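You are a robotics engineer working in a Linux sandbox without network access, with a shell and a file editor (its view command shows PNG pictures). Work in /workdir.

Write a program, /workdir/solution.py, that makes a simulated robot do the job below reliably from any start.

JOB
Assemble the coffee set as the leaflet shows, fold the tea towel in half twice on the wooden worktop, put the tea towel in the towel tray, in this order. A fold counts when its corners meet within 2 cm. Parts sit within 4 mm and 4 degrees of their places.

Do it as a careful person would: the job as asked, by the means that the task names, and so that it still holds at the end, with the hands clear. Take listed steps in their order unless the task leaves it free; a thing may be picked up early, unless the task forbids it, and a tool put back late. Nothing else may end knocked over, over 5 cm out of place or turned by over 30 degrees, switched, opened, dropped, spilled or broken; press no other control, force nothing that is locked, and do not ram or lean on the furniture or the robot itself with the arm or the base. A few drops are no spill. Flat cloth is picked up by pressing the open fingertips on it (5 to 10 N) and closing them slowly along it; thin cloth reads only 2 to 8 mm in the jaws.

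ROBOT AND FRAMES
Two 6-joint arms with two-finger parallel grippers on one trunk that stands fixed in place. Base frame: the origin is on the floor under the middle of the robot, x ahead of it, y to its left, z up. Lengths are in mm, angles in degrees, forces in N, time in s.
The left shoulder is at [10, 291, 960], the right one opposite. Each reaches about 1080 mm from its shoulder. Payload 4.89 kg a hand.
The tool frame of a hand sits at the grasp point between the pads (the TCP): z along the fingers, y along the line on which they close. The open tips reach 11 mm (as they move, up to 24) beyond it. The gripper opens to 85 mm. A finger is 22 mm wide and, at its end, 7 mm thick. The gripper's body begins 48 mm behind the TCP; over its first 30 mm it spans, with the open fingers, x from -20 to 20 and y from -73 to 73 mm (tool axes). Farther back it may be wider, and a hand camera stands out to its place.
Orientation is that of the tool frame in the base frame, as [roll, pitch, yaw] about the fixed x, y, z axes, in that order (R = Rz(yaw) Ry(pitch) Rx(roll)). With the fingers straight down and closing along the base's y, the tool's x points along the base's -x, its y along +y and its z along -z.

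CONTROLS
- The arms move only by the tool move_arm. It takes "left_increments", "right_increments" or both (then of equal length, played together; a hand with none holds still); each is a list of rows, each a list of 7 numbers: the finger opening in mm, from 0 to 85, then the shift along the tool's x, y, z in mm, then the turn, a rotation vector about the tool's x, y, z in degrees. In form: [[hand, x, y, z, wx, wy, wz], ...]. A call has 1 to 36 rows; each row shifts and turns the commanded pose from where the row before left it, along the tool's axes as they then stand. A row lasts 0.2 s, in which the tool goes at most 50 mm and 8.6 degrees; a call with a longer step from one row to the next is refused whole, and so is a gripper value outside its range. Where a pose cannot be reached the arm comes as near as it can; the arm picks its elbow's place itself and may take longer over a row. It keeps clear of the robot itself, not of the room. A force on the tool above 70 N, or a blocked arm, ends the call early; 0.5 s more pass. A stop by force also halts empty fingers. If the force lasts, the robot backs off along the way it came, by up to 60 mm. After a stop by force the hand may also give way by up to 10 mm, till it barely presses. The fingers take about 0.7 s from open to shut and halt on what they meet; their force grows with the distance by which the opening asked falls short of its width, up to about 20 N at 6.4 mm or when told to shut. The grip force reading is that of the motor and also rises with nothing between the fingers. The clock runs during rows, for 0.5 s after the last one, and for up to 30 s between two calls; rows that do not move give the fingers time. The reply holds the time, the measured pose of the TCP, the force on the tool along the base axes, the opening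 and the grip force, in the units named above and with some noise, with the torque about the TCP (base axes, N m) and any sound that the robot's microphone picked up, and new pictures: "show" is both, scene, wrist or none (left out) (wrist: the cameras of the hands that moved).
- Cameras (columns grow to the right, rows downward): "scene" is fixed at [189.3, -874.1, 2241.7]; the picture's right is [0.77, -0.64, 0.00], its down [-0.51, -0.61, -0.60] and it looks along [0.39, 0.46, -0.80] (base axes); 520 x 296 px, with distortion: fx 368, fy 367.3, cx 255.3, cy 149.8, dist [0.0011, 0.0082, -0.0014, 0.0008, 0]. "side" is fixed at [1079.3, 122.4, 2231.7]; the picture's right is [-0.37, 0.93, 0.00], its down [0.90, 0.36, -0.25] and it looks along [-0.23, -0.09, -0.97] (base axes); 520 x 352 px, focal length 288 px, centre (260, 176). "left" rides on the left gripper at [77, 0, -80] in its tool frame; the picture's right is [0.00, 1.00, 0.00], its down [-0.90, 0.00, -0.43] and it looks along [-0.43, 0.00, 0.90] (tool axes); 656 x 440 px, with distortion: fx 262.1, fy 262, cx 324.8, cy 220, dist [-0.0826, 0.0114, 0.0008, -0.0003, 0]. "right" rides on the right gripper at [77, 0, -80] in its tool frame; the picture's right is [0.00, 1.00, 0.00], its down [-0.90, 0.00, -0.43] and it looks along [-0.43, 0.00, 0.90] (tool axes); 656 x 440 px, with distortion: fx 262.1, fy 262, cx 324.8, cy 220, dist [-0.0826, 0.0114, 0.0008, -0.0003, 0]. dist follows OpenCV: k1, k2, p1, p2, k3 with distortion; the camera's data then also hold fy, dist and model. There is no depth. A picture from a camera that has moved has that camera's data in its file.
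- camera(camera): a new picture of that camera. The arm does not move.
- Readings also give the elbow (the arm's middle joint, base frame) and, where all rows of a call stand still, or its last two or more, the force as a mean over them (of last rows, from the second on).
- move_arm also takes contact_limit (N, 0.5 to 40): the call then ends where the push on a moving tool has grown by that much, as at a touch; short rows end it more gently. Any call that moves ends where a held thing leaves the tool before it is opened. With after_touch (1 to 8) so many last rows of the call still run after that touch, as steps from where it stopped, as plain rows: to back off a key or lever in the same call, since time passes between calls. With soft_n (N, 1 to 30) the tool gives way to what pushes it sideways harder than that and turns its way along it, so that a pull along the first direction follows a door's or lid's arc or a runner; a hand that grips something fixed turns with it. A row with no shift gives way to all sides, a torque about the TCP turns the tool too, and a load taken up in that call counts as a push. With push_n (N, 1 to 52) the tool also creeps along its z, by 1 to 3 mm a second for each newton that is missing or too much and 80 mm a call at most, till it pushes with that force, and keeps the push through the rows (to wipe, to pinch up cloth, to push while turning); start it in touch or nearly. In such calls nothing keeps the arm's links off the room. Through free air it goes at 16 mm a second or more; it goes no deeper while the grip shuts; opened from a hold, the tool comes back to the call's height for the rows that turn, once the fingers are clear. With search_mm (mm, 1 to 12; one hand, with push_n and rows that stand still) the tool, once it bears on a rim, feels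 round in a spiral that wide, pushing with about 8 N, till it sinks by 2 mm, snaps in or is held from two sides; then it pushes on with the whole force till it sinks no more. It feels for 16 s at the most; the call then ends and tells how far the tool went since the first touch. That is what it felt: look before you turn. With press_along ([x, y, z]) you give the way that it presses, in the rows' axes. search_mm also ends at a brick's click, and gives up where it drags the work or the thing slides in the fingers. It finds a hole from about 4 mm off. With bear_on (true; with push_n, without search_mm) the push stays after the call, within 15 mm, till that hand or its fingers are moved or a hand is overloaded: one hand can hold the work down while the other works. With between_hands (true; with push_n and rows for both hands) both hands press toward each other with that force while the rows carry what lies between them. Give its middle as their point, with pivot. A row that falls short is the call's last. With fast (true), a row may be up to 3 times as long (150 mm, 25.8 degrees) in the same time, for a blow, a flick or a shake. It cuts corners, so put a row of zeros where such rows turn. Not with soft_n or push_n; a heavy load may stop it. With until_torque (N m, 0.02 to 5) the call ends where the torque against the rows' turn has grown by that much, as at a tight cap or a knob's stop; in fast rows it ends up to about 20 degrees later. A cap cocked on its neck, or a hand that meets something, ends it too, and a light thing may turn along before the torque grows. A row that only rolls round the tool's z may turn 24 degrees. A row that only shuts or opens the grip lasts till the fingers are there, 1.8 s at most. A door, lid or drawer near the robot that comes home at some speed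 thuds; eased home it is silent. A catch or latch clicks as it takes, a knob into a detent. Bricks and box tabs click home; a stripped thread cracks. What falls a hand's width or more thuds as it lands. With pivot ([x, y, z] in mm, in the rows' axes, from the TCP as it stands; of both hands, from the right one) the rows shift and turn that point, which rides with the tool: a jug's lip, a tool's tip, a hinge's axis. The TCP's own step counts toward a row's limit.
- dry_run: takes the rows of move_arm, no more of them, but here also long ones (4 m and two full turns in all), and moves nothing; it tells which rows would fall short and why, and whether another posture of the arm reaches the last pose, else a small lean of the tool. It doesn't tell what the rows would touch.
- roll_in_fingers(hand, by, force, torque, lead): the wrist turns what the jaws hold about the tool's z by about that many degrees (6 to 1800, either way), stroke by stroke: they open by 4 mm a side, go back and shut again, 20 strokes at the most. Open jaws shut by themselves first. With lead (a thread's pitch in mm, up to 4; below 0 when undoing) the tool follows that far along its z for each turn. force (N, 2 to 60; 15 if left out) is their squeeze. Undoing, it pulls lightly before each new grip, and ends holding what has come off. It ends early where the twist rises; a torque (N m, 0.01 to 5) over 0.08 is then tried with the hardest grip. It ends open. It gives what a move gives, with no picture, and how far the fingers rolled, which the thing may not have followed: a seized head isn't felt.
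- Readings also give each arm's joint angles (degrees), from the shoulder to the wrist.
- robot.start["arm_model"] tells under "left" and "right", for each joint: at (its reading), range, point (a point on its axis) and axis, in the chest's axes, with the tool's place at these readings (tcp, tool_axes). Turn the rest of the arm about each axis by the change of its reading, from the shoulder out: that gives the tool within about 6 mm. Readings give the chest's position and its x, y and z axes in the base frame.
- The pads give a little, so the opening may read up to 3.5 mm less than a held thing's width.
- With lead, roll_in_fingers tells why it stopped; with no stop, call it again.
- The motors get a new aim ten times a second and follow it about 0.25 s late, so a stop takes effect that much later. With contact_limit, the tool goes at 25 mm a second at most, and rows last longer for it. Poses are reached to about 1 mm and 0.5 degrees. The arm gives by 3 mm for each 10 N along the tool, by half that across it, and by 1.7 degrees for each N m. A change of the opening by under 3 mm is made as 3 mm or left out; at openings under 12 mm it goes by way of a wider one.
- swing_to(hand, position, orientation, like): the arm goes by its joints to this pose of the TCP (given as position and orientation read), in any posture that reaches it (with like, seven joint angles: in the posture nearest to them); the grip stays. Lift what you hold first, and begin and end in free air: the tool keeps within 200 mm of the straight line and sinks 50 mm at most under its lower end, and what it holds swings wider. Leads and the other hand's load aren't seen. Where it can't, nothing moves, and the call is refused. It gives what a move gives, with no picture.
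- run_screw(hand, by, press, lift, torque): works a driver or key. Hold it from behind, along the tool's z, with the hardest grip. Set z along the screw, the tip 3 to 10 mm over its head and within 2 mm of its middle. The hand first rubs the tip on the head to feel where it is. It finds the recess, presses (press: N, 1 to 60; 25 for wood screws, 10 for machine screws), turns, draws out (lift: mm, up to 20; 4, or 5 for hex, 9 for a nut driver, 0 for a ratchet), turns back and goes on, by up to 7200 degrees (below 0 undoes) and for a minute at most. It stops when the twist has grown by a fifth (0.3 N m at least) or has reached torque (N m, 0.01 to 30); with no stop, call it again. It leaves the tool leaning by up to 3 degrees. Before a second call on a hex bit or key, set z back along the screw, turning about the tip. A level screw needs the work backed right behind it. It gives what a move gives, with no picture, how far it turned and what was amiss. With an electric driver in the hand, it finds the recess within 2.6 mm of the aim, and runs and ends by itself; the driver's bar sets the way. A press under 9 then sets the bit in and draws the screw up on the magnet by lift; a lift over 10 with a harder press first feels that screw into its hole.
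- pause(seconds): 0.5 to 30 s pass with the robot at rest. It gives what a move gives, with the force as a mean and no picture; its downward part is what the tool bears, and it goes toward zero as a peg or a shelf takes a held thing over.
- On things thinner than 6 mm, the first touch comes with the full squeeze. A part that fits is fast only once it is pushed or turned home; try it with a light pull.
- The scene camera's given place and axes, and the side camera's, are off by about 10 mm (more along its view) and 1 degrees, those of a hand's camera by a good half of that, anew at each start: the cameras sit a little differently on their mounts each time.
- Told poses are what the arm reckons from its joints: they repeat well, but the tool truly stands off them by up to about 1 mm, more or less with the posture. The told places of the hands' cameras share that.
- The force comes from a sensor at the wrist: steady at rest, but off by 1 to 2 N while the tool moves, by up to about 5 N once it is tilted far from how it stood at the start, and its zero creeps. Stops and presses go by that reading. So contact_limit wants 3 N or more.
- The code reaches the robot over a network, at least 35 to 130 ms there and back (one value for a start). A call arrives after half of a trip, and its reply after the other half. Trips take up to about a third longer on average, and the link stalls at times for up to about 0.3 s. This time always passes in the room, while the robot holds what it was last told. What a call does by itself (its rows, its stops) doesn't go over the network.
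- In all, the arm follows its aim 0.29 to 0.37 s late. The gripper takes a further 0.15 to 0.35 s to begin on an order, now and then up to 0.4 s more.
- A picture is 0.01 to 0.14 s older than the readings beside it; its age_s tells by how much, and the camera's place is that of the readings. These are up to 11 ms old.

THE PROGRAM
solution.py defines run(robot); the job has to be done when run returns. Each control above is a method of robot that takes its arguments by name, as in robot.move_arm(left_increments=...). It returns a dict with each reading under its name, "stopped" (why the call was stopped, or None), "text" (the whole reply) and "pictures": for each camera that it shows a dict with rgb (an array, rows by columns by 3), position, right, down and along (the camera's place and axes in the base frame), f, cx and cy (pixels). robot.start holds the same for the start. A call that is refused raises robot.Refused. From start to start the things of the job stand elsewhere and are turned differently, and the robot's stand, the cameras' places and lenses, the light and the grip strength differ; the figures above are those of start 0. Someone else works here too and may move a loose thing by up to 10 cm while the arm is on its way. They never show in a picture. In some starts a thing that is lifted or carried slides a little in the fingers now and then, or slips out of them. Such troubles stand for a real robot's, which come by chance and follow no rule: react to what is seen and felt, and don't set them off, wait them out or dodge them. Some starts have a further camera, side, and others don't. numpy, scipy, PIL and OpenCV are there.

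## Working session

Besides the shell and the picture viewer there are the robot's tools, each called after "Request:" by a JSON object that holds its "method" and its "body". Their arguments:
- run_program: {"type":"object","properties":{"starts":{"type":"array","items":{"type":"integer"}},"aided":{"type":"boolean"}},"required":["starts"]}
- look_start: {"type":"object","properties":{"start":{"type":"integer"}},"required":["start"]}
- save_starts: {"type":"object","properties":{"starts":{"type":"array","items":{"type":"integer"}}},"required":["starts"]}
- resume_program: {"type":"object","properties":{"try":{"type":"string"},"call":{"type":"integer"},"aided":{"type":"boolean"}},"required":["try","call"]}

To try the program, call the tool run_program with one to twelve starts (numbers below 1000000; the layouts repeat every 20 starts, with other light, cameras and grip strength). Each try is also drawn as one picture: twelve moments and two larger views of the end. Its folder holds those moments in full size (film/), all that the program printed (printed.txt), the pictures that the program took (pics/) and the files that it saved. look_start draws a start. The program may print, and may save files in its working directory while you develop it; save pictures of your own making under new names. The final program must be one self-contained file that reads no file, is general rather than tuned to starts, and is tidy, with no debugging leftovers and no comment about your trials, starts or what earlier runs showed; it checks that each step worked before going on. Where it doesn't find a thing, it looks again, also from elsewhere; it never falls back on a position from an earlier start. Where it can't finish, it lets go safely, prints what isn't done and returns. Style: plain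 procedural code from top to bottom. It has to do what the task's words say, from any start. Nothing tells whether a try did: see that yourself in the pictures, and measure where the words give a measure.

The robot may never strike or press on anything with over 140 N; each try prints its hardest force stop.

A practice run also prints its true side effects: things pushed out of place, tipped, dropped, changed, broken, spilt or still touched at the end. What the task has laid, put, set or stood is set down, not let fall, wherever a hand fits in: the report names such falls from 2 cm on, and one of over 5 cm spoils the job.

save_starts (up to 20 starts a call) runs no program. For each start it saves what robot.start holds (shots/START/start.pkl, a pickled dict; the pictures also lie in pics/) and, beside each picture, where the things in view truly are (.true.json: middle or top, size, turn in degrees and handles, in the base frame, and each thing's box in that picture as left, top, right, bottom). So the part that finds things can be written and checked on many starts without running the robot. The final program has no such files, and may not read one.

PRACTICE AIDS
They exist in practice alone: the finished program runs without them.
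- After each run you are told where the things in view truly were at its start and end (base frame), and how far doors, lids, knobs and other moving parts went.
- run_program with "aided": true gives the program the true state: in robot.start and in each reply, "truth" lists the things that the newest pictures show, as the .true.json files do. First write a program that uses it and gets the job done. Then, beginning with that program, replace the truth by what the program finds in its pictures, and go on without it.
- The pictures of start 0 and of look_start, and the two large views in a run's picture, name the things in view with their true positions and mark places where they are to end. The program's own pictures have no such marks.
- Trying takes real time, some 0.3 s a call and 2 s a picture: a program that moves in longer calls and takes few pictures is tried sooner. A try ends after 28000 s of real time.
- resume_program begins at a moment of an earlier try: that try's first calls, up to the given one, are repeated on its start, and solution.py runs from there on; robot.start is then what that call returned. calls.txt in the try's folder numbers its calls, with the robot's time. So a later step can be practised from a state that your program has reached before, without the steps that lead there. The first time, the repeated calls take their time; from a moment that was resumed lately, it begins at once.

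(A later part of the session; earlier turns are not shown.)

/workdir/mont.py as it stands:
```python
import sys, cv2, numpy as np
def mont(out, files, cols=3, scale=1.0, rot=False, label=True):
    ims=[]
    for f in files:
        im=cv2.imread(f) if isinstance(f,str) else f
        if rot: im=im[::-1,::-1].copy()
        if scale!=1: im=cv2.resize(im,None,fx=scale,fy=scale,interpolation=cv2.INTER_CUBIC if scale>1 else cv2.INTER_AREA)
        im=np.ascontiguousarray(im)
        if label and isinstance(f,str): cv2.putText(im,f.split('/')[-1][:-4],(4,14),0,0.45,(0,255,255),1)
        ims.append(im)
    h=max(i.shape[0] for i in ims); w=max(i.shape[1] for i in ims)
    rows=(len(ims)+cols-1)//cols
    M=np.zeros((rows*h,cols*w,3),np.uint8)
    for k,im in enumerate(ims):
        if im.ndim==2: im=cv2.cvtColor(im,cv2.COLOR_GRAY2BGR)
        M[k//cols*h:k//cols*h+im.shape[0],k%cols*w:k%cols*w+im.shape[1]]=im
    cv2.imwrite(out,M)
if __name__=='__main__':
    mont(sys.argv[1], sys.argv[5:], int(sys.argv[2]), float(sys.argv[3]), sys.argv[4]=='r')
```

Request:
{"method": "run_program", "body": {"starts": [15,35,55,75], "aided": true}}

```text
start 15: the program ran to its end; ended at 24 s after 12 calls; force stops 0; side effects: none; picture: runs/004_start15/film.png
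truly, at the start (base frame, mm): serving board middle [884.0, -240.0, 916.0], turned 105.0 degrees; tasting glass middle [661.0, -336.0, 945.0], turned 40.0 degrees; filter saucer middle [879.0, -547.0, 919.0], turned -64.0 degrees; filter chamber middle [902.0, -427.0, 936.0], turned -100.0 degrees; filter press middle [779.0, -416.0, 930.0], turned -161.0 degrees; filter lid middle [757.0, -214.0, 923.0], turned 54.0 degrees; milk pot middle [671.0, -425.0, 932.0], turned 17.0 degrees; tea towel middle [870.0, 101.0, 911.0], its own corners [[712.0, -104.0, 911.0], [1013.0, -107.0, 911.0], [1022.0, 296.0, 911.0], [721.0, 298.0, 911.0]], 100% lying open; wooden worktop top [890.0, -9.0, 910.0], turned -90.0 degrees; towel tray top [777.0, 450.0, 914.0], turned -93.0 degrees; towel tray middle [777.0, 450.0, 925.0], turned -93.0 degrees
truly, at the end (base frame, mm): serving board middle [884.0, -240.0, 916.0], turned 105.0 degrees; tasting glass middle [661.0, -336.0, 945.0], turned 40.0 degrees; filter saucer middle [879.0, -547.0, 919.0], turned -64.0 degrees; filter chamber middle [902.0, -427.0, 936.0], turned -100.0 degrees; filter press middle [779.0, -416.0, 930.0], turned -161.0 degrees; filter lid middle [757.0, -214.0, 923.0], turned 54.0 degrees; milk pot middle [671.0, -425.0, 932.0], turned 17.0 degrees; tea towel middle [739.0, 100.0, 913.0], its own corners [[824.0, -105.0, 917.0], [791.0, -108.0, 911.0], [802.0, 296.0, 911.0], [822.0, 291.0, 927.0]], 54% lying open; wooden worktop top [890.0, -9.0, 910.0], turned -90.0 degrees; towel tray top [777.0, 450.0, 914.0], turned -93.0 degrees; towel tray middle [777.0, 450.0, 925.0], turned -93.0 degrees; top sink unit drawer middle [822.0, -154.0, 777.0], slid to 0.0 (shut 0.0, open 475.0)
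truly, parts that move: top sink unit drawer slides from 0 (shut) to 475 (open) mm: 0 at the start, 0 to 0 on the way, 0 at the end; second sink unit drawer slides from 0 (shut) to 475 (open) mm: 0 at the start, 0 to 0 on the way, 0 at the end
ve t 4.5 right [712.8, -88.4, 939.5] [-179.9, 0.0, 90.1] F [0.0, 0.2, 0.8] w 29.5 0.0
push t 5.8 left [721.8, 282.3, 934.2] [-179.6, 0.3, -90.0] F [0.0, -0.3, 7.5] w 30.8 0.5
push t 5.8 right [712.9, -88.5, 934.8] [179.7, 0.0, 90.1] F [0.0, -0.1, 6.8] w 30.0 0.5
pinch t 8.8 left [721.5, 282.0, 935.1] [-179.9, 0.1, -90.0] F [1.0, -1.6, 8.2] w 0.8 35.1
pinch t 8.8 right [712.9, -88.2, 935.4] [179.7, -0.1, 90.2] F [1.5, 1.6, 5.6] w 1.6 34.6
 towel [[714, -102, 912], [996, -108, 911], [1007, 295, 911], [719, 296, 910]] top 918.0 open 1.0 d01 282 d32 288 d03 398 d12 403 d02 493 d13 490
lift t 9.9 left [720.9, 282.1, 956.5] [179.8, 0.2, -90.0] F [-0.2, -0.4, -0.3] w 0.0 28.5
lift t 9.9 right [712.6, -88.3, 956.8] [180.0, 0.0, 89.7] F [-0.2, 0.5, -0.2] w 1.6 34.3
 towel [[714, -102, 933], [994, -107, 911], [1002, 296, 911], [706, 285, 919]] top 938.0 open 1.0 d01 281 d32 296 d03 387 d12 403 d02 492 d13 486
drag t 12.3 left [522.0, 283.1, 960.2] [-180.0, -0.3, -90.0] F [0.2, -0.5, 0.1] w 0.0 28.1
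drag t 12.3 right [512.2, -88.3, 960.9] [-179.6, 0.0, 90.2] F [0.2, 0.3, 0.5] w 1.6 35.1
 towel [[513, -102, 937], [792, -109, 911], [803, 294, 911], [506, 285, 923]] top 942.0 open 1.0 d01 280 d32 297 d03 387 d12 403 d02 492 d13 487
top t 14.6 left [662.6, 279.8, 1045.3] [-179.9, 0.1, -90.0] F [-0.1, 0.1, -0.4] w 0.0 28.5
top t 14.6 right [652.0, -91.3, 1047.0] [179.7, -0.1, 89.8] F [-0.1, 0.2, 0.1] w 1.6 34.3
 towel [[653, -105, 1023], [791, -109, 911], [803, 294, 911], [641, 280, 1015]] top 1032.0 open 0.61 d01 178 d32 193 d03 385 d12 403 d02 441 d13 430
down t 17.4 left [802.6, 277.4, 948.0] [179.9, 0.1, -90.0] F [0.3, -0.2, 0.2] w 0.0 28.1
down t 17.4 right [792.2, -92.7, 947.1] [179.9, 0.3, 89.8] F [0.3, 0.3, -0.1] w 1.6 34.9
 towel [[793, -106, 923], [790, -108, 911], [804, 295, 911], [781, 279, 921]] top 936.0 open 0.48 d01 13 d32 30 d03 385 d12 403 d02 401 d13 387
open t 19.0 left [802.5, 277.3, 948.1] [179.9, 0.1, -90.0] F [0.5, -0.1, 0.1] w 30.0 0.0
open t 19.0 right [792.1, -92.7, 947.1] [-179.8, 0.1, 90.2] F [0.0, 0.0, 0.4] w 29.5 0.1
 towel [[792, -100, 936], [791, -107, 911], [802, 296, 911], [767, 277, 913]] top 936.0 open 0.51 d01 26 d32 40 d03 379 d12 403 d02 397 d13 385
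 towel [[824, -105, 917], [791, -108, 911], [802, 296, 911], [822, 291, 927]] top 927.0 open 0.54 d01 34 d32 26 d03 396 d12 404 d02 402 d13 401
 towel [[824, -105, 917], [791, -108, 911], [802, 296, 911], [822, 291, 927]] top 927.0 open 0.54 d01 34 d32 26 d03 396 d12 404 d02 402 d13 401

start 35: the program ran to its end; ended at 25 s after 12 calls; force stops 0; side effects: none; picture: runs/004_start35/film.png
truly, at the start (base frame, mm): serving board middle [884.0, -240.0, 916.0], turned 105.0 degrees; tasting glass middle [661.0, -336.0, 945.0], turned 40.0 degrees; filter saucer middle [879.0, -547.0, 919.0], turned -64.0 degrees; filter chamber middle [902.0, -427.0, 936.0], turned -100.0 degrees; filter press middle [779.0, -416.0, 930.0], turned -161.0 degrees; filter lid middle [757.0, -214.0, 923.0], turned 54.0 degrees; milk pot middle [671.0, -425.0, 932.0], turned 17.0 degrees; tea towel middle [870.0, 101.0, 911.0], its own corners [[712.0, -104.0, 911.0], [1013.0, -107.0, 911.0], [1022.0, 296.0, 911.0], [721.0, 298.0, 911.0]], 100% lying open; wooden worktop top [890.0, -9.0, 910.0], turned -90.0 degrees; towel tray top [777.0, 450.0, 914.0], turned -93.0 degrees
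truly, at the end (base frame, mm): serving board middle [884.0, -240.0, 916.0], turned 105.0 degrees; tasting glass middle [661.0, -336.0, 945.0], turned 40.0 degrees; filter saucer middle [879.0, -547.0, 919.0], turned -64.0 degrees; filter chamber middle [902.0, -427.0, 936.0], turned -100.0 degrees; filter press middle [779.0, -416.0, 930.0], turned -161.0 degrees; filter lid middle [757.0, -214.0, 923.0], turned 54.0 degrees; milk pot middle [671.0, -425.0, 932.0], turned 17.0 degrees; tea towel middle [742.0, 100.0, 913.0], its own corners [[821.0, -106.0, 920.0], [793.0, -107.0, 911.0], [805.0, 296.0, 911.0], [818.0, 295.0, 920.0]], 54% lying open; wooden worktop top [890.0, -9.0, 910.0], turned -90.0 degrees; towel tray top [777.0, 450.0, 914.0], turned -93.0 degrees; towel tray middle [777.0, 450.0, 925.0], turned -93.0 degrees; top sink unit drawer middle [822.0, -154.0, 777.0], slid to 0.0 (shut 0.0, open 475.0)
truly, parts that move: top sink unit drawer slides from 0 (shut) to 475 (open) mm: 0 at the start, 0 to 0 on the way, 0 at the end; second sink unit drawer slides from 0 (shut) to 475 (open) mm: 0 at the start, 0 to 0 on the way, 0 at the end
 4.7 right [717.0, -87.9, 939.0] [179.9, -0.3, 90.0] F [0.1, -0.4, 0.4] w 36.1 0.0
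push t 6.0 left [725.5, 282.5, 934.6] [-179.3, 0.3, -90.1] F [0.1, 0.7, 8.8] w 37.3 1.4
push t 6.0 right [717.1, -87.8, 934.7] [179.5, -0.3, 90.0] F [-0.6, -0.5, 7.1] w 36.3 0.3
pinch t 9.2 left [725.2, 282.1, 936.5] [-179.7, 0.2, -90.1] F [1.0, 0.9, 7.7] w 2.3 30.1
pinch t 9.2 right [716.5, -88.0, 936.0] [179.4, 0.0, 90.0] F [0.5, -0.4, 6.3] w 2.1 29.6
 towel [[715, -103, 912], [997, -107, 911], [1006, 296, 911], [725, 297, 911]] top 920.0 open 1.0 d01 282 d32 281 d03 400 d12 403 d02 494 d13 487
lift t 10.4 left [725.0, 281.5, 958.3] [179.9, 0.0, -90.1] F [0.2, -0.1, -0.7] w 2.1 29.7
lift t 10.4 right [716.8, -88.1, 957.2] [-179.7, 0.1, 90.0] F [0.4, 0.0, -0.3] w 2.1 29.6
 towel [[715, -103, 933], [996, -106, 911], [1004, 297, 911], [724, 296, 933]] top 941.0 open 0.99 d01 282 d32 281 d03 399 d12 403 d02 494 d13 486
drag t 13.3 left [524.9, 281.3, 961.9] [179.9, 0.0, -89.6] F [0.2, 0.0, -0.6] w 2.1 29.7
drag t 13.3 right [516.2, -88.0, 961.5] [-180.0, -0.3, 90.0] F [0.6, 0.0, 0.0] w 2.1 29.6
 towel [[514, -104, 937], [795, -107, 911], [803, 296, 911], [524, 295, 937]] top 945.0 open 0.99 d01 282 d32 280 d03 399 d12 403 d02 494 d13 486
top t 15.7 left [664.0, 280.4, 1045.8] [179.9, 0.0, -90.1] F [-1.3, 0.6, 0.5] w 2.1 29.7
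top t 15.7 right [655.1, -89.7, 1045.7] [-179.8, 0.1, 90.0] F [0.2, -0.5, -0.4] w 2.1 29.7
 towel [[653, -105, 1022], [793, -107, 911], [805, 296, 911], [663, 295, 1020]] top 1030.0 open 0.6 d01 179 d32 179 d03 400 d12 403 d02 443 d13 436
down t 18.5 left [803.2, 280.3, 948.3] [179.9, 0.0, -90.1] F [-0.4, -0.4, 0.3] w 2.1 29.3
down t 18.5 right [794.9, -90.4, 947.8] [-179.9, 0.1, 90.0] F [-0.1, 0.2, 0.6] w 2.1 30.0
 towel [[793, -106, 924], [793, -107, 911], [805, 296, 911], [802, 294, 923]] top 934.0 open 0.48 d01 13 d32 13 d03 400 d12 403 d02 402 d13 401
open t 20.1 left [803.0, 280.2, 947.9] [179.9, 0.0, -90.1] F [-0.1, -0.1, -0.2] w 30.4 0.1
open t 20.1 right [795.0, -90.4, 947.7] [-180.0, 0.1, 90.0] F [0.1, 0.1, 0.7] w 29.9 0.0
 towel [[791, -95, 936], [793, -107, 911], [805, 296, 911], [803, 289, 933]] top 940.0 open 0.53 d01 28 d32 23 d03 384 d12 403 d02 392 d13 397
 towel [[821, -106, 920], [793, -107, 911], [805, 296, 911], [818, 295, 920]] top 925.0 open 0.54 d01 29 d32 16 d03 401 d12 403 d02 402 d13 403
 towel [[821, -106, 920], [793, -107, 911], [805, 296, 911], [818, 295, 920]] top 925.0 open 0.54 d01 29 d32 16 d03 401 d12 403 d02 402 d13 403

start 55: the program ran to its end; ended at 29 s after 12 calls; force stops 0; side effects: none; picture: runs/004_start55/film.png
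truly, at the start (base frame, mm): serving board middle [884.0, -240.0, 916.0], turned 105.0 degrees; tasting glass middle [661.0, -336.0, 945.0], turned 40.0 degrees; filter saucer middle [879.0, -547.0, 919.0], turned -64.0 degrees; filter chamber middle [902.0, -427.0, 936.0], turned -100.0 degrees; filter press middle [779.0, -416.0, 930.0], turned -161.0 degrees; filter lid middle [757.0, -214.0, 923.0], turned 54.0 degrees; milk pot middle [671.0, -425.0, 932.0], turned 17.0 degrees; tea towel middle [870.0, 101.0, 911.0], its own corners [[712.0, -104.0, 911.0], [1013.0, -107.0, 911.0], [1022.0, 296.0, 911.0], [721.0, 298.0, 911.0]], 100% lying open; wooden worktop top [890.0, -9.0, 910.0], turned -90.0 degrees; towel tray top [777.0, 450.0, 914.0], turned -93.0 degrees
truly, at the end (base frame, mm): serving board middle [884.0, -240.0, 916.0], turned 105.0 degrees; tasting glass middle [661.0, -336.0, 945.0], turned 40.0 degrees; filter saucer middle [879.0, -547.0, 919.0], turned -64.0 degrees; filter chamber middle [902.0, -427.0, 936.0], turned -100.0 degrees; filter press middle [779.0, -416.0, 930.0], turned -161.0 degrees; filter lid middle [757.0, -214.0, 923.0], turned 54.0 degrees; milk pot middle [671.0, -425.0, 932.0], turned 17.0 degrees; tea towel middle [748.0, 100.0, 912.0], its own corners [[838.0, -107.0, 918.0], [789.0, -108.0, 911.0], [804.0, 295.0, 911.0], [841.0, 294.0, 918.0]], 57% lying open; wooden worktop top [890.0, -9.0, 910.0], turned -90.0 degrees; towel tray top [777.0, 450.0, 914.0], turned -93.0 degrees; towel tray middle [777.0, 450.0, 925.0], turned -93.0 degrees; top sink unit drawer middle [822.0, -154.0, 777.0], slid to 0.0 (shut 0.0, open 475.0)
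truly, parts that move: top sink unit drawer slides from 0 (shut) to 475 (open) mm: 0 at the start, 0 to 0 on the way, 0 at the end; second sink unit drawer slides from 0 (shut) to 475 (open) mm: 0 at the start, 0 to 0 on the way, 0 at the end
19.3, -88.3, 939.3] [179.9, 0.3, 89.7] F [-0.7, -0.5, 0.3] w 44.4 0.1
push t 5.8 left [728.9, 281.4, 932.8] [-179.7, 0.0, -90.0] F [-0.9, 0.0, 3.6] w 44.4 0.5
push t 5.8 right [720.2, -88.2, 932.9] [179.5, 0.2, 89.7] F [-1.2, -0.2, 5.2] w 44.9 0.2
pinch t 13.9 left [729.6, 281.2, 935.4] [-179.6, -0.3, -90.0] F [-0.8, 0.0, 6.3] w 8.8 5.0
pinch t 13.9 right [720.0, -88.2, 935.6] [179.7, 0.1, 89.7] F [0.7, 0.0, 7.0] w 7.1 24.3
 towel [[719, -103, 912], [995, -107, 911], [1005, 296, 911], [726, 297, 912]] top 921.0 open 0.99 d01 276 d32 279 d03 400 d12 403 d02 491 d13 485
lift t 15.0 left [729.4, 281.4, 957.1] [179.6, 0.2, -90.0] F [0.1, -0.1, -0.1] w 8.8 6.0
lift t 15.0 right [719.7, -87.7, 957.0] [-179.7, -0.1, 90.2] F [-0.2, 0.1, -0.8] w 7.1 23.3
 towel [[718, -103, 933], [993, -107, 911], [1003, 295, 911], [726, 297, 933]] top 943.0 open 0.98 d01 276 d32 278 d03 400 d12 402 d02 490 d13 485
drag t 17.3 left [529.1, 281.6, 960.0] [180.0, 0.1, -90.0] F [0.0, 0.1, -0.1] w 8.8 5.1
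drag t 17.3 right [519.3, -88.3, 960.0] [-180.0, -0.1, 89.7] F [-0.7, 0.5, -0.2] w 7.1 23.4
 towel [[518, -103, 936], [791, -108, 911], [801, 295, 911], [526, 297, 936]] top 946.0 open 0.98 d01 274 d32 276 d03 400 d12 403 d02 489 d13 485
top t 19.6 left [665.2, 279.6, 1046.8] [179.9, 0.1, -90.1] F [-0.5, -0.3, 0.1] w 8.8 5.9
top t 19.6 right [655.0, -89.8, 1046.9] [-179.9, 0.3, 90.1] F [-0.8, -0.2, -0.7] w 7.1 23.0
 towel [[654, -104, 1023], [790, -108, 911], [803, 295, 911], [662, 296, 1022]] top 1033.0 open 0.58 d01 176 d32 179 d03 400 d12 403 d02 440 d13 438
down t 22.4 left [801.3, 278.8, 947.8] [-179.9, -0.1, -90.0] F [0.1, -0.3, -0.3] w 8.8 5.8
down t 22.4 right [791.5, -91.2, 948.7] [179.8, -0.2, 90.1] F [-0.6, -0.2, 0.2] w 7.1 23.0
 towel [[790, -106, 925], [789, -107, 911], [803, 295, 911], [798, 295, 924]] top 935.0 open 0.47 d01 14 d32 14 d03 401 d12 402 d02 401 d13 402
open t 23.7 left [801.3, 278.9, 947.5] [-179.9, -0.1, -90.0] F [-0.1, -0.3, -0.1] w 29.6 0.1
open t 23.7 right [791.4, -91.2, 947.3] [179.9, -0.2, 90.1] F [-0.6, -0.3, 0.1] w 29.9 0.0
 towel [[796, -70, 951], [789, -107, 911], [804, 295, 911], [801, 268, 949]] top 952.0 open 0.55 d01 55 d32 47 d03 338 d12 402 d02 367 d13 377
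 towel [[838, -107, 918], [789, -108, 911], [804, 295, 911], [841, 294, 918]] top 924.0 open 0.57 d01 50 d32 38 d03 401 d12 403 d02 403 d13 405
 towel [[838, -107, 918], [789, -108, 911], [804, 295, 911], [841, 294, 918]] top 924.0 open 0.57 d01 50 d32 38 d03 401 d12 403 d02 403 d13 405

start 75: the program ran to its end; ended at 35 s after 12 calls; force stops 0; side effects: none; picture: runs/004_start75/film.png
truly, at the start (base frame, mm): serving board middle [884.0, -240.0, 916.0], turned 105.0 degrees; tasting glass middle [661.0, -336.0, 945.0], turned 40.0 degrees; filter saucer middle [879.0, -547.0, 919.0], turned -64.0 degrees; filter chamber middle [902.0, -427.0, 936.0], turned -100.0 degrees; filter press middle [779.0, -416.0, 930.0], turned -161.0 degrees; filter lid middle [757.0, -214.0, 923.0], turned 54.0 degrees; milk pot middle [671.0, -425.0, 932.0], turned 17.0 degrees; tea towel middle [870.0, 101.0, 911.0], its own corners [[712.0, -104.0, 911.0], [1013.0, -107.0, 911.0], [1022.0, 296.0, 911.0], [721.0, 298.0, 911.0]], 100% lying open; wooden worktop top [890.0, -9.0, 910.0], turned -90.0 degrees; towel tray top [777.0, 450.0, 914.0], turned -93.0 degrees
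truly, at the end (base frame, mm): serving board middle [884.0, -240.0, 916.0], turned 105.0 degrees; tasting glass middle [661.0, -336.0, 945.0], turned 40.0 degrees; filter saucer middle [879.0, -547.0, 919.0], turned -64.0 degrees; filter chamber middle [902.0, -427.0, 936.0], turned -100.0 degrees; filter press middle [779.0, -416.0, 930.0], turned -161.0 degrees; filter lid middle [757.0, -214.0, 923.0], turned 54.0 degrees; milk pot middle [671.0, -425.0, 932.0], turned 17.0 degrees; tea towel middle [760.0, 102.0, 913.0], its own corners [[856.0, -103.0, 917.0], [800.0, -105.0, 911.0], [813.0, 297.0, 911.0], [849.0, 298.0, 923.0]], 58% lying open; wooden worktop top [890.0, -9.0, 910.0], turned -90.0 degrees; towel tray top [777.0, 450.0, 914.0], turned -93.0 degrees; towel tray middle [777.0, 450.0, 925.0], turned -93.0 degrees; top sink unit drawer middle [822.0, -154.0, 777.0], slid to 0.0 (shut 0.0, open 475.0)
truly, parts that move: top sink unit drawer slides from 0 (shut) to 475 (open) mm: 0 at the start, 0 to 0 on the way, 0 at the end; second sink unit drawer slides from 0 (shut) to 475 (open) mm: 0 at the start, 0 to 0 on the way, 0 at the end
-88.9, 939.5] [-179.9, 0.0, 90.0] F [-0.4, -0.1, -0.2] w 24.5 0.2
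push t 6.7 left [741.7, 281.8, 935.2] [-180.0, 0.2, -90.0] F [-0.7, 0.0, 7.4] w 24.5 0.5
push t 6.7 right [732.5, -88.9, 935.2] [-180.0, 0.0, 90.0] F [-0.2, -0.2, 7.5] w 24.5 0.2
pinch t 19.4 left [741.4, 281.6, 935.3] [-180.0, 0.2, -90.1] F [-0.9, -0.1, 7.3] w 1.9 39.9
pinch t 19.4 right [732.1, -88.4, 935.4] [179.7, 0.2, 90.0] F [0.4, -0.1, 5.8] w 1.9 40.4
 towel [[722, -104, 910], [1004, -107, 911], [1013, 296, 911], [732, 298, 911]] top 921.0 open 0.98 d01 282 d32 281 d03 402 d12 403 d02 495 d13 488
lift t 20.6 left [741.3, 281.5, 957.0] [-180.0, 0.2, -90.1] F [0.7, -0.8, -1.2] w 1.9 39.8
lift t 20.6 right [732.1, -88.9, 957.0] [-180.0, -0.1, 90.0] F [-0.2, 0.1, -0.7] w 1.9 39.7
 towel [[727, -104, 925], [1003, -107, 911], [1012, 296, 911], [735, 298, 925]] top 941.0 open 0.97 d01 276 d32 277 d03 402 d12 403 d02 491 d13 486
drag t 23.2 left [541.0, 281.8, 960.9] [179.9, -0.2, -90.0] F [1.4, -0.5, 0.2] w 1.9 39.5
drag t 23.2 right [532.5, -88.0, 961.6] [-179.8, -0.1, 90.0] F [0.4, -0.1, 0.0] w 1.9 40.3
 towel [[527, -103, 929], [802, -106, 911], [811, 297, 911], [535, 298, 928]] top 945.0 open 0.97 d01 276 d32 277 d03 401 d12 403 d02 491 d13 485
top t 25.5 left [676.3, 281.5, 1046.2] [179.9, -0.2, -90.1] F [1.1, -0.4, 0.8] w 1.9 40.3
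top t 25.5 right [667.4, -89.3, 1046.0] [180.0, 0.2, 90.1] F [0.0, -0.1, -0.2] w 1.9 40.0
 towel [[662, -104, 1014], [800, -106, 911], [813, 297, 911], [670, 297, 1014]] top 1030.0 open 0.57 d01 172 d32 176 d03 401 d12 403 d02 441 d13 436
down t 28.3 left [811.0, 281.7, 947.8] [-179.7, 0.1, -89.5] F [-0.2, -0.8, 0.2] w 1.9 39.9
down t 28.3 right [801.9, -89.6, 947.5] [-180.0, -0.1, 90.0] F [-0.1, 0.6, -0.1] w 1.9 39.6
 towel [[797, -104, 915], [800, -105, 911], [813, 297, 911], [805, 298, 915]] top 931.0 open 0.46 d01 5 d32 9 d03 402 d12 402 d02 401 d13 403
open t 29.9 left [810.9, 281.7, 947.4] [-179.7, 0.1, -89.5] F [-0.2, -0.3, 0.0] w 30.1 0.1
open t 29.9 right [802.0, -89.6, 947.4] [-180.0, -0.1, 90.0] F [-0.5, 0.1, 0.2] w 30.1 0.1
 towel [[792, -74, 941], [800, -105, 911], [813, 297, 911], [800, 283, 937]] top 944.0 open 0.54 d01 44 d32 32 d03 357 d12 402 d02 373 d13 389
 towel [[856, -103, 917], [800, -105, 911], [813, 297, 911], [849, 298, 923]] top 925.0 open 0.58 d01 56 d32 38 d03 401 d12 402 d02 402 d13 406
 towel [[856, -103, 917], [800, -105, 911], [813, 297, 911], [849, 298, 923]] top 925.0 open 0.58 d01 56 d32 38 d03 401 d12 402 d02 402 d13 406
```

```bash
cd /workdir; for R in $(ls -d runs/* | tail -4); do echo $R; cat $R/printed.txt; ls -l --time-style=full-iso $R/solution.py $R/printed.txt | cut -c30-; done; ls $R/pics | grep png | tr '\n' ' '
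```

```text
runs/004_start15
cwd /workdir/runs/004_start15
variant 0 15 30 7 16
 towel [[712, -104, 911], [1013, -107, 911], [1022, 296, 911], [721, 298, 911]] top 913.0 open 1.0 d01 301 d32 301 d03 402 d12 403 d02 506 d13 499
above t 4.5 left [720.5, 282.3, 939.2] [-179.8, -0.1, -90.0] F [0.1, 0.1, 0.1] w 30.4 0.0
above t 4.5 right [712.8, -88.4, 939.5] [-179.9, 0.0, 90.1] F [0.0, 0.2, 0.8] w 29.5 0.0
push t 5.8 left [721.8, 282.3, 934.2] [-179.6, 0.3, -90.0] F [0.0, -0.3, 7.5] w 30.8 0.5
push t 5.8 right [712.9, -88.5, 934.8] [179.7, 0.0, 90.1] F [0.0, -0.1, 6.8] w 30.0 0.5
pinch t 8.8 left [721.5, 282.0, 935.1] [-179.9, 0.1, -90.0] F [1.0, -1.6, 8.2] w 0.8 35.1
pinch t 8.8 right [712.9, -88.2, 935.4] [179.7, -0.1, 90.2] F [1.5, 1.6, 5.6] w 1.6 34.6
 towel [[714, -102, 912], [996, -108, 911], [1007, 295, 911], [719, 296, 910]] top 918.0 open 1.0 d01 282 d32 288 d03 398 d12 403 d02 493 d13 490
lift t 9.9 left [720.9, 282.1, 956.5] [179.8, 0.2, -90.0] F [-0.2, -0.4, -0.3] w 0.0 28.5
lift t 9.9 right [712.6, -88.3, 956.8] [180.0, 0.0, 89.7] F [-0.2, 0.5, -0.2] w 1.6 34.3
 towel [[714, -102, 933], [994, -107, 911], [1002, 296, 911], [706, 285, 919]] top 938.0 open 1.0 d01 281 d32 296 d03 387 d12 403 d02 492 d13 486
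drag t 12.3 left [522.0, 283.1, 960.2] [-180.0, -0.3, -90.0] F [0.2, -0.5, 0.1] w 0.0 28.1
drag t 12.3 right [512.2, -88.3, 960.9] [-179.6, 0.0, 90.2] F [0.2, 0.3, 0.5] w 1.6 35.1
 towel [[513, -102, 937], [792, -109, 911], [803, 294, 911], [506, 285, 923]] top 942.0 open 1.0 d01 280 d32 297 d03 387 d12 403 d02 492 d13 487
top t 14.6 left [662.6, 279.8, 1045.3] [-179.9, 0.1, -90.0] F [-0.1, 0.1, -0.4] w 0.0 28.5
top t 14.6 right [652.0, -91.3, 1047.0] [179.7, -0.1, 89.8] F [-0.1, 0.2, 0.1] w 1.6 34.3
 towel [[653, -105, 1023], [791, -109, 911], [803, 294, 911], [641, 280, 1015]] top 1032.0 open 0.61 d01 178 d32 193 d03 385 d12 403 d02 441 d13 430
down t 17.4 left [802.6, 277.4, 948.0] [179.9, 0.1, -90.0] F [0.3, -0.2, 0.2] w 0.0 28.1
down t 17.4 right [792.2, -92.7, 947.1] [179.9, 0.3, 89.8] F [0.3, 0.3, -0.1] w 1.6 34.9
 towel [[793, -106, 923], [790, -108, 911], [804, 295, 911], [781, 279, 921]] top 936.0 open 0.48 d01 13 d32 30 d03 385 d12 403 d02 401 d13 387
open t 19.0 left [802.5, 277.3, 948.1] [179.9, 0.1, -90.0] F [0.5, -0.1, 0.1] w 30.0 0.0
open t 19.0 right [792.1, -92.7, 947.1] [-179.8, 0.1, 90.2] F [0.0, 0.0, 0.4] w 29.5 0.1
 towel [[792, -100, 936], [791, -107, 911], [802, 296, 911], [767, 277, 913]] top 936.0 open 0.51 d01 26 d32 40 d03 379 d12 403 d02 397 d13 385
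 towel [[824, -105, 917], [791, -108, 911], [802, 296, 911], [822, 291, 927]] top 927.0 open 0.54 d01 34 d32 26 d03 396 d12 404 d02 402 d13 401
 towel [[824, -105, 917], [791, -108, 911], [802, 296, 911], [822, 291, 927]] top 927.0 open 0.54 d01 34 d32 26 d03 396 d12 404 d02 402 d13 401
 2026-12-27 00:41:27.862994247 +0000 runs/004_start15/printed.txt
 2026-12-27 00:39:23.281486736 +0000 runs/004_start15/solution.py
runs/004_start35
cwd /workdir/runs/004_start35
variant 1 22 36 7 16
 towel [[712, -104, 911], [1013, -107, 911], [1022, 296, 911], [721, 298, 911]] top 913.0 open 1.0 d01 301 d32 301 d03 402 d12 403 d02 506 d13 499
above t 4.7 left [724.7, 282.6, 939.1] [-179.9, 0.2, -90.1] F [-0.1, 0.7, -0.3] w 36.3 0.1
above t 4.7 right [717.0, -87.9, 939.0] [179.9, -0.3, 90.0] F [0.1, -0.4, 0.4] w 36.1 0.0
push t 6.0 left [725.5, 282.5, 934.6] [-179.3, 0.3, -90.1] F [0.1, 0.7, 8.8] w 37.3 1.4
push t 6.0 right [717.1, -87.8, 934.7] [179.5, -0.3, 90.0] F [-0.6, -0.5, 7.1] w 36.3 0.3
pinch t 9.2 left [725.2, 282.1, 936.5] [-179.7, 0.2, -90.1] F [1.0, 0.9, 7.7] w 2.3 30.1
pinch t 9.2 right [716.5, -88.0, 936.0] [179.4, 0.0, 90.0] F [0.5, -0.4, 6.3] w 2.1 29.6
 towel [[715, -103, 912], [997, -107, 911], [1006, 296, 911], [725, 297, 911]] top 920.0 open 1.0 d01 282 d32 281 d03 400 d12 403 d02 494 d13 487
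lift t 10.4 left [725.0, 281.5, 958.3] [179.9, 0.0, -90.1] F [0.2, -0.1, -0.7] w 2.1 29.7
lift t 10.4 right [716.8, -88.1, 957.2] [-179.7, 0.1, 90.0] F [0.4, 0.0, -0.3] w 2.1 29.6
 towel [[715, -103, 933], [996, -106, 911], [1004, 297, 911], [724, 296, 933]] top 941.0 open 0.99 d01 282 d32 281 d03 399 d12 403 d02 494 d13 486
drag t 13.3 left [524.9, 281.3, 961.9] [179.9, 0.0, -89.6] F [0.2, 0.0, -0.6] w 2.1 29.7
drag t 13.3 right [516.2, -88.0, 961.5] [-180.0, -0.3, 90.0] F [0.6, 0.0, 0.0] w 2.1 29.6
 towel [[514, -104, 937], [795, -107, 911], [803, 296, 911], [524, 295, 937]] top 945.0 open 0.99 d01 282 d32 280 d03 399 d12 403 d02 494 d13 486
top t 15.7 left [664.0, 280.4, 1045.8] [179.9, 0.0, -90.1] F [-1.3, 0.6, 0.5] w 2.1 29.7
top t 15.7 right [655.1, -89.7, 1045.7] [-179.8, 0.1, 90.0] F [0.2, -0.5, -0.4] w 2.1 29.7
 towel [[653, -105, 1022], [793, -107, 911], [805, 296, 911], [663, 295, 1020]] top 1030.0 open 0.6 d01 179 d32 179 d03 400 d12 403 d02 443 d13 436
down t 18.5 left [803.2, 280.3, 948.3] [179.9, 0.0, -90.1] F [-0.4, -0.4, 0.3] w 2.1 29.3
down t 18.5 right [794.9, -90.4, 947.8] [-179.9, 0.1, 90.0] F [-0.1, 0.2, 0.6] w 2.1 30.0
 towel [[793, -106, 924], [793, -107, 911], [805, 296, 911], [802, 294, 923]] top 934.0 open 0.48 d01 13 d32 13 d03 400 d12 403 d02 402 d13 401
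open t 20.1 left [803.0, 280.2, 947.9] [179.9, 0.0, -90.1] F [-0.1, -0.1, -0.2] w 30.4 0.1
open t 20.1 right [795.0, -90.4, 947.7] [-180.0, 0.1, 90.0] F [0.1, 0.1, 0.7] w 29.9 0.0
 towel [[791, -95, 936], [793, -107, 911], [805, 296, 911], [803, 289, 933]] top 940.0 open 0.53 d01 28 d32 23 d03 384 d12 403 d02 392 d13 397
 towel [[821, -106, 920], [793, -107, 911], [805, 296, 911], [818, 295, 920]] top 925.0 open 0.54 d01 29 d32 16 d03 401 d12 403 d02 402 d13 403
 towel [[821, -106, 920], [793, -107, 911], [805, 296, 911], [818, 295, 920]] top 925.0 open 0.54 d01 29 d32 16 d03 401 d12 403 d02 402 d13 403
 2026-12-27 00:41:28.086994256 +0000 runs/004_start35/printed.txt
 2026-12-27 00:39:23.697946874 +0000 runs/004_start35/solution.py
runs/004_start55
cwd /workdir/runs/004_start55
variant 2 30 44 7 16
 towel [[712, -104, 911], [1013, -107, 911], [1022, 296, 911], [721, 298, 911]] top 913.0 open 1.0 d01 301 d32 301 d03 402 d12 403 d02 506 d13 499
above t 4.5 left [729.6, 280.9, 939.6] [-179.9, -0.1, -90.0] F [-0.1, 0.4, 0.5] w 44.4 0.0
above t 4.5 right [719.3, -88.3, 939.3] [179.9, 0.3, 89.7] F [-0.7, -0.5, 0.3] w 44.4 0.1
push t 5.8 left [728.9, 281.4, 932.8] [-179.7, 0.0, -90.0] F [-0.9, 0.0, 3.6] w 44.4 0.5
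push t 5.8 right [720.2, -88.2, 932.9] [179.5, 0.2, 89.7] F [-1.2, -0.2, 5.2] w 44.9 0.2
pinch t 13.9 left [729.6, 281.2, 935.4] [-179.6, -0.3, -90.0] F [-0.8, 0.0, 6.3] w 8.8 5.0
pinch t 13.9 right [720.0, -88.2, 935.6] [179.7, 0.1, 89.7] F [0.7, 0.0, 7.0] w 7.1 24.3
 towel [[719, -103, 912], [995, -107, 911], [1005, 296, 911], [726, 297, 912]] top 921.0 open 0.99 d01 276 d32 279 d03 400 d12 403 d02 491 d13 485
lift t 15.0 left [729.4, 281.4, 957.1] [179.6, 0.2, -90.0] F [0.1, -0.1, -0.1] w 8.8 6.0
lift t 15.0 right [719.7, -87.7, 957.0] [-179.7, -0.1, 90.2] F [-0.2, 0.1, -0.8] w 7.1 23.3
 towel [[718, -103, 933], [993, -107, 911], [1003, 295, 911], [726, 297, 933]] top 943.0 open 0.98 d01 276 d32 278 d03 400 d12 402 d02 490 d13 485
drag t 17.3 left [529.1, 281.6, 960.0] [180.0, 0.1, -90.0] F [0.0, 0.1, -0.1] w 8.8 5.1
drag t 17.3 right [519.3, -88.3, 960.0] [-180.0, -0.1, 89.7] F [-0.7, 0.5, -0.2] w 7.1 23.4
 towel [[518, -103, 936], [791, -108, 911], [801, 295, 911], [526, 297, 936]] top 946.0 open 0.98 d01 274 d32 276 d03 400 d12 403 d02 489 d13 485
top t 19.6 left [665.2, 279.6, 1046.8] [179.9, 0.1, -90.1] F [-0.5, -0.3, 0.1] w 8.8 5.9
top t 19.6 right [655.0, -89.8, 1046.9] [-179.9, 0.3, 90.1] F [-0.8, -0.2, -0.7] w 7.1 23.0
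 towel [[654, -104, 1023], [790, -108, 911], [803, 295, 911], [662, 296, 1022]] top 1033.0 open 0.58 d01 176 d32 179 d03 400 d12 403 d02 440 d13 438
down t 22.4 left [801.3, 278.8, 947.8] [-179.9, -0.1, -90.0] F [0.1, -0.3, -0.3] w 8.8 5.8
down t 22.4 right [791.5, -91.2, 948.7] [179.8, -0.2, 90.1] F [-0.6, -0.2, 0.2] w 7.1 23.0
 towel [[790, -106, 925], [789, -107, 911], [803, 295, 911], [798, 295, 924]] top 935.0 open 0.47 d01 14 d32 14 d03 401 d12 402 d02 401 d13 402
open t 23.7 left [801.3, 278.9, 947.5] [-179.9, -0.1, -90.0] F [-0.1, -0.3, -0.1] w 29.6 0.1
open t 23.7 right [791.4, -91.2, 947.3] [179.9, -0.2, 90.1] F [-0.6, -0.3, 0.1] w 29.9 0.0
 towel [[796, -70, 951], [789, -107, 911], [804, 295, 911], [801, 268, 949]] top 952.0 open 0.55 d01 55 d32 47 d03 338 d12 402 d02 367 d13 377
 towel [[838, -107, 918], [789, -108, 911], [804, 295, 911], [841, 294, 918]] top 924.0 open 0.57 d01 50 d32 38 d03 401 d12 403 d02 403 d13 405
 towel [[838, -107, 918], [789, -108, 911], [804, 295, 911], [841, 294, 918]] top 924.0 open 0.57 d01 50 d32 38 d03 401 d12 403 d02 403 d13 405
 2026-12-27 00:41:30.586994362 +0000 runs/004_start55/printed.txt
 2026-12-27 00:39:24.701911422 +0000 runs/004_start55/solution.py
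runs/004_start75
cwd /workdir/runs/004_start75
variant 3 32 24 7 16
 towel [[712, -104, 911], [1013, -107, 911], [1022, 296, 911], [721, 298, 911]] top 913.0 open 1.0 d01 301 d32 301 d03 402 d12 403 d02 506 d13 499
above t 5.4 left [741.7, 281.9, 939.6] [179.8, 0.2, -90.1] F [0.7, -0.2, 0.5] w 24.5 0.0
above t 5.4 right [732.2, -88.9, 939.5] [-179.9, 0.0, 90.0] F [-0.4, -0.1, -0.2] w 24.5 0.2
push t 6.7 left [741.7, 281.8, 935.2] [-180.0, 0.2, -90.0] F [-0.7, 0.0, 7.4] w 24.5 0.5
push t 6.7 right [732.5, -88.9, 935.2] [-180.0, 0.0, 90.0] F [-0.2, -0.2, 7.5] w 24.5 0.2
pinch t 19.4 left [741.4, 281.6, 935.3] [-180.0, 0.2, -90.1] F [-0.9, -0.1, 7.3] w 1.9 39.9
pinch t 19.4 right [732.1, -88.4, 935.4] [179.7, 0.2, 90.0] F [0.4, -0.1, 5.8] w 1.9 40.4
 towel [[722, -104, 910], [1004, -107, 911], [1013, 296, 911], [732, 298, 911]] top 921.0 open 0.98 d01 282 d32 281 d03 402 d12 403 d02 495 d13 488
lift t 20.6 left [741.3, 281.5, 957.0] [-180.0, 0.2, -90.1] F [0.7, -0.8, -1.2] w 1.9 39.8
lift t 20.6 right [732.1, -88.9, 957.0] [-180.0, -0.1, 90.0] F [-0.2, 0.1, -0.7] w 1.9 39.7
 towel [[727, -104, 925], [1003, -107, 911], [1012, 296, 911], [735, 298, 925]] top 941.0 open 0.97 d01 276 d32 277 d03 402 d12 403 d02 491 d13 486
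drag t 23.2 left [541.0, 281.8, 960.9] [179.9, -0.2, -90.0] F [1.4, -0.5, 0.2] w 1.9 39.5
drag t 23.2 right [532.5, -88.0, 961.6] [-179.8, -0.1, 90.0] F [0.4, -0.1, 0.0] w 1.9 40.3
 towel [[527, -103, 929], [802, -106, 911], [811, 297, 911], [535, 298, 928]] top 945.0 open 0.97 d01 276 d32 277 d03 401 d12 403 d02 491 d13 485
top t 25.5 left [676.3, 281.5, 1046.2] [179.9, -0.2, -90.1] F [1.1, -0.4, 0.8] w 1.9 40.3
top t 25.5 right [667.4, -89.3, 1046.0] [180.0, 0.2, 90.1] F [0.0, -0.1, -0.2] w 1.9 40.0
 towel [[662, -104, 1014], [800, -106, 911], [813, 297, 911], [670, 297, 1014]] top 1030.0 open 0.57 d01 172 d32 176 d03 401 d12 403 d02 441 d13 436
down t 28.3 left [811.0, 281.7, 947.8] [-179.7, 0.1, -89.5] F [-0.2, -0.8, 0.2] w 1.9 39.9
down t 28.3 right [801.9, -89.6, 947.5] [-180.0, -0.1, 90.0] F [-0.1, 0.6, -0.1] w 1.9 39.6
 towel [[797, -104, 915], [800, -105, 911], [813, 297, 911], [805, 298, 915]] top 931.0 open 0.46 d01 5 d32 9 d03 402 d12 402 d02 401 d13 403
open t 29.9 left [810.9, 281.7, 947.4] [-179.7, 0.1, -89.5] F [-0.2, -0.3, 0.0] w 30.1 0.1
open t 29.9 right [802.0, -89.6, 947.4] [-180.0, -0.1, 90.0] F [-0.5, 0.1, 0.2] w 30.1 0.1
 towel [[792, -74, 941], [800, -105, 911], [813, 297, 911], [800, 283, 937]] top 944.0 open 0.54 d01 44 d32 32 d03 357 d12 402 d02 373 d13 389
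 towel [[856, -103, 917], [800, -105, 911], [813, 297, 911], [849, 298, 923]] top 925.0 open 0.58 d01 56 d32 38 d03 401 d12 402 d02 402 d13 406
 towel [[856, -103, 917], [800, -105, 911], [813, 297, 911], [849, 298, 923]] top 925.0 open 0.58 d01 56 d32 38 d03 401 d12 402 d02 402 d13 406
 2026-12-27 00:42:33.650997022 +0000 runs/004_start75/printed.txt
 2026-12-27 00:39:25.346854363 +0000 runs/004_start75/solution.py
000_left.png 000_right.png 000_scene.png 000_side.png 002_left.png 002_right.png 005_left.png 005_right.png 007_left.png 007_right.png 008_left.png 008_right.png 008_scene.png 009_left.png 009_right.png 009_scene.png 010_side.png 011_left.png 011_right.png 012_left.png 012_right.png 013_left.png 013_right.png 015_left.png 015_right.png 015_scene.png 
```

```bash
cd /workdir; P=runs/004_start35/pics; python3 mont.py tmp/a.png 3 0.9 r $P/002_left.png $P/005_left.png $P/007_left.png $P/008_right.png $P/009_left.png $P/011_left.png $P/012_left.png $P/013_left.png $P/015_left.png
```

```text
[ WARN:0@0.070] global loadsave.cpp:275 findDecoder imread_('runs/004_start35/pics/009_left.png'): can't open/read file: check file path/integrity
Traceback (most recent call last):
  File "/workdir/mont.py", line 19, in <module>
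    mont(sys.argv[1], sys.argv[5:], int(sys.argv[2]), float(sys.argv[3]), sys.argv[4]=='r')
    ~~~~^^^^^^^^^^^^^^^^^^^^^^^^^^^^^^^^^^^^^^^^^^^^^^^^^^^^^^^^^^^^^^^^^^^^^^^^^^^^^^^^^^^
  File "/workdir/mont.py", line 6, in mont
    if rot: im=im[::-1,::-1].copy()
               ~~^^^^^^^^^^^
TypeError: 'NoneType' object is not subscriptable
```

View /workdir/tmp/a.png

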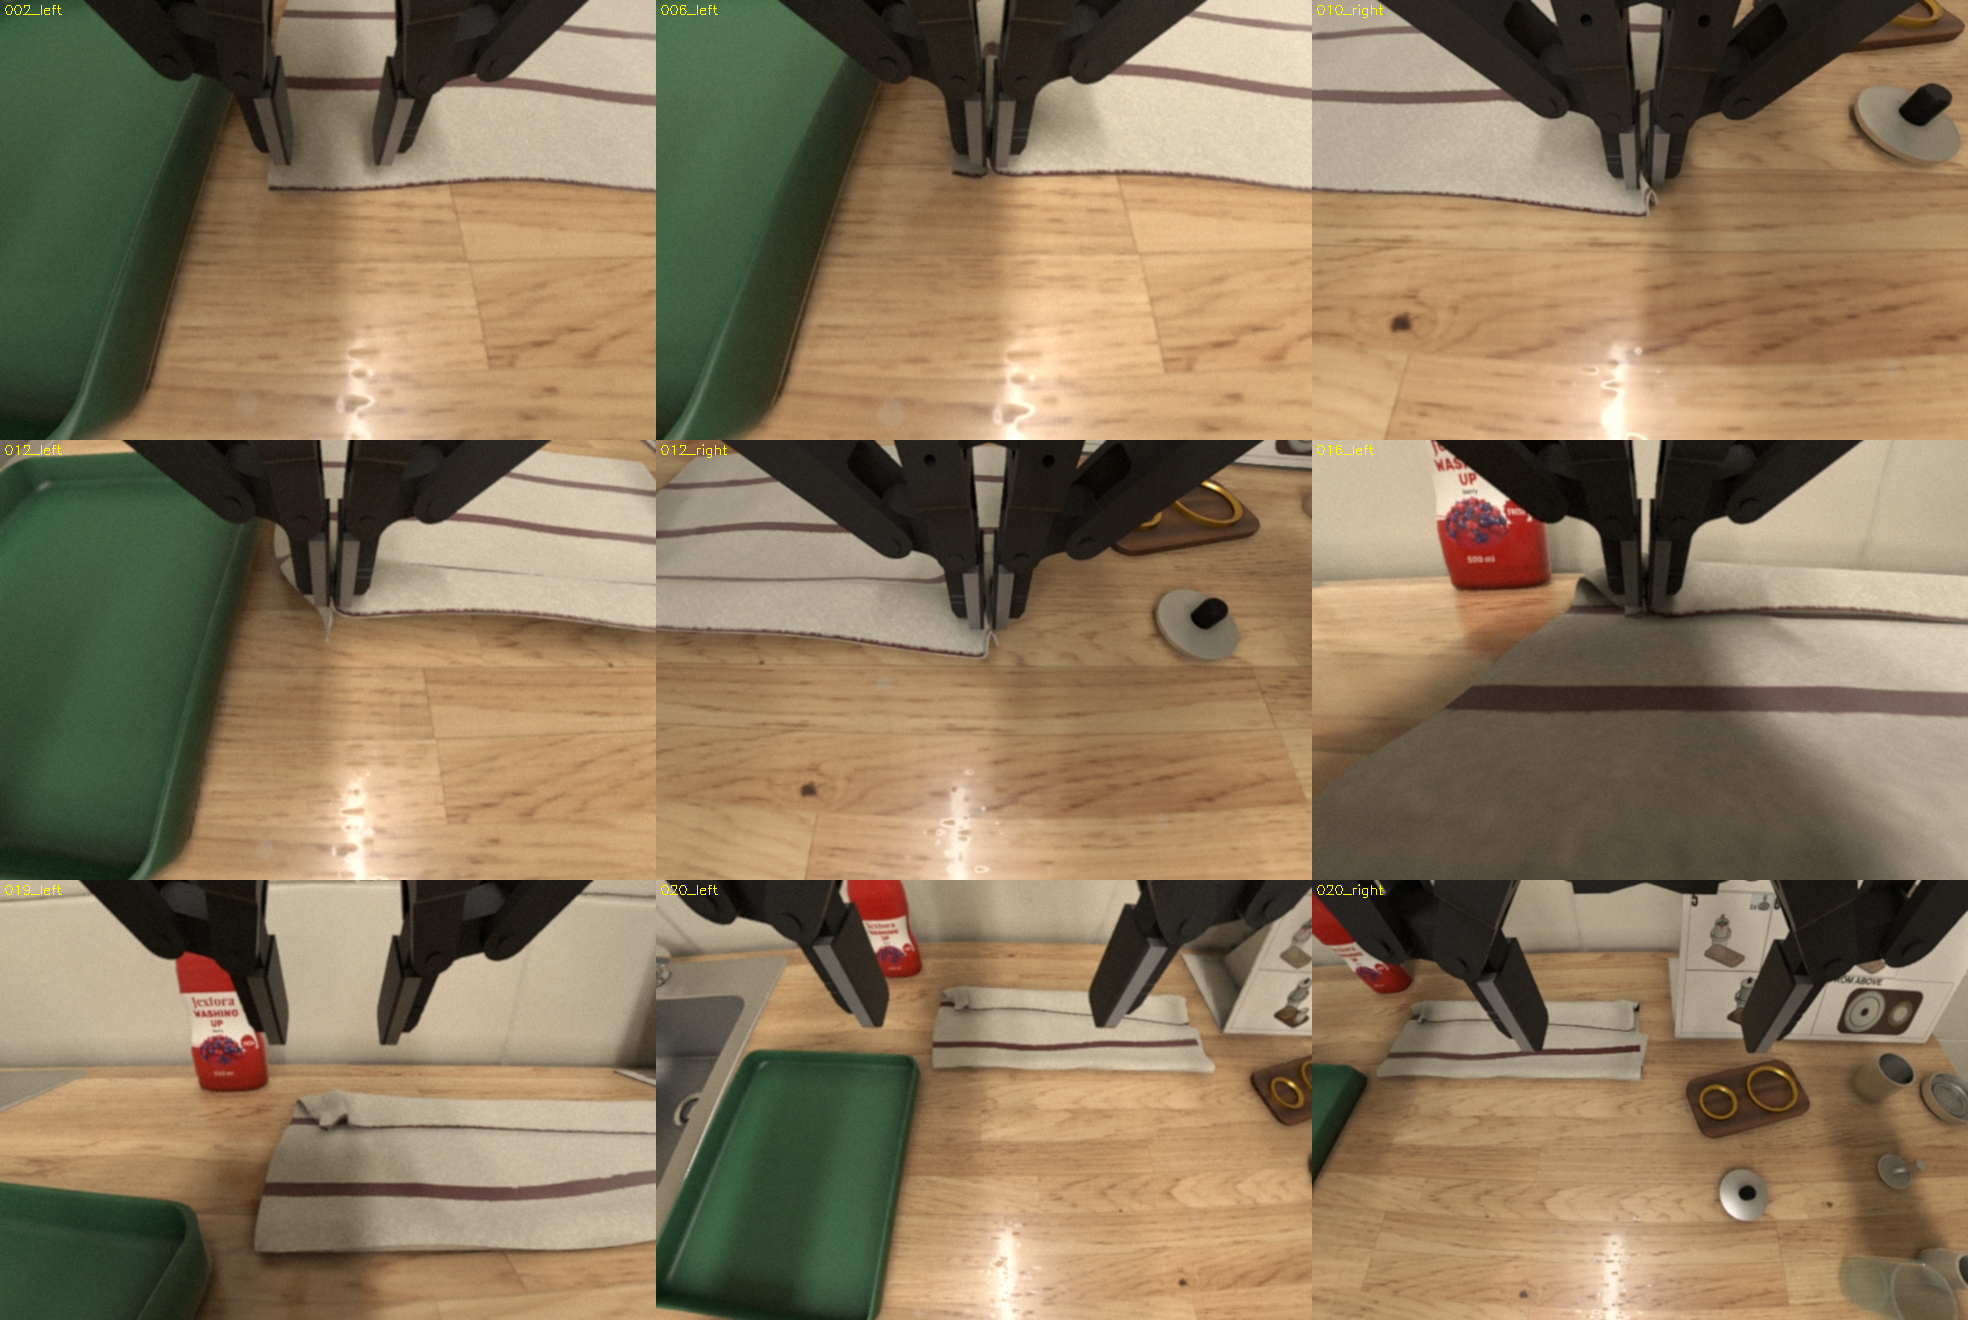

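```bash
cd /workdir; P=runs/004_start35/pics; ls $P/*left.png | tr '\n' ' '; python3 mont.py tmp/a.png 3 0.8 r $(ls $P/*left.png | tail -9)
```

```text
runs/004_start35/pics/000_left.png runs/004_start35/pics/002_left.png runs/004_start35/pics/005_left.png runs/004_start35/pics/006_left.png runs/004_start35/pics/007_left.png runs/004_start35/pics/008_left.png runs/004_start35/pics/010_left.png runs/004_start35/pics/011_left.png runs/004_start35/pics/012_left.png runs/004_start35/pics/014_left.png 
```

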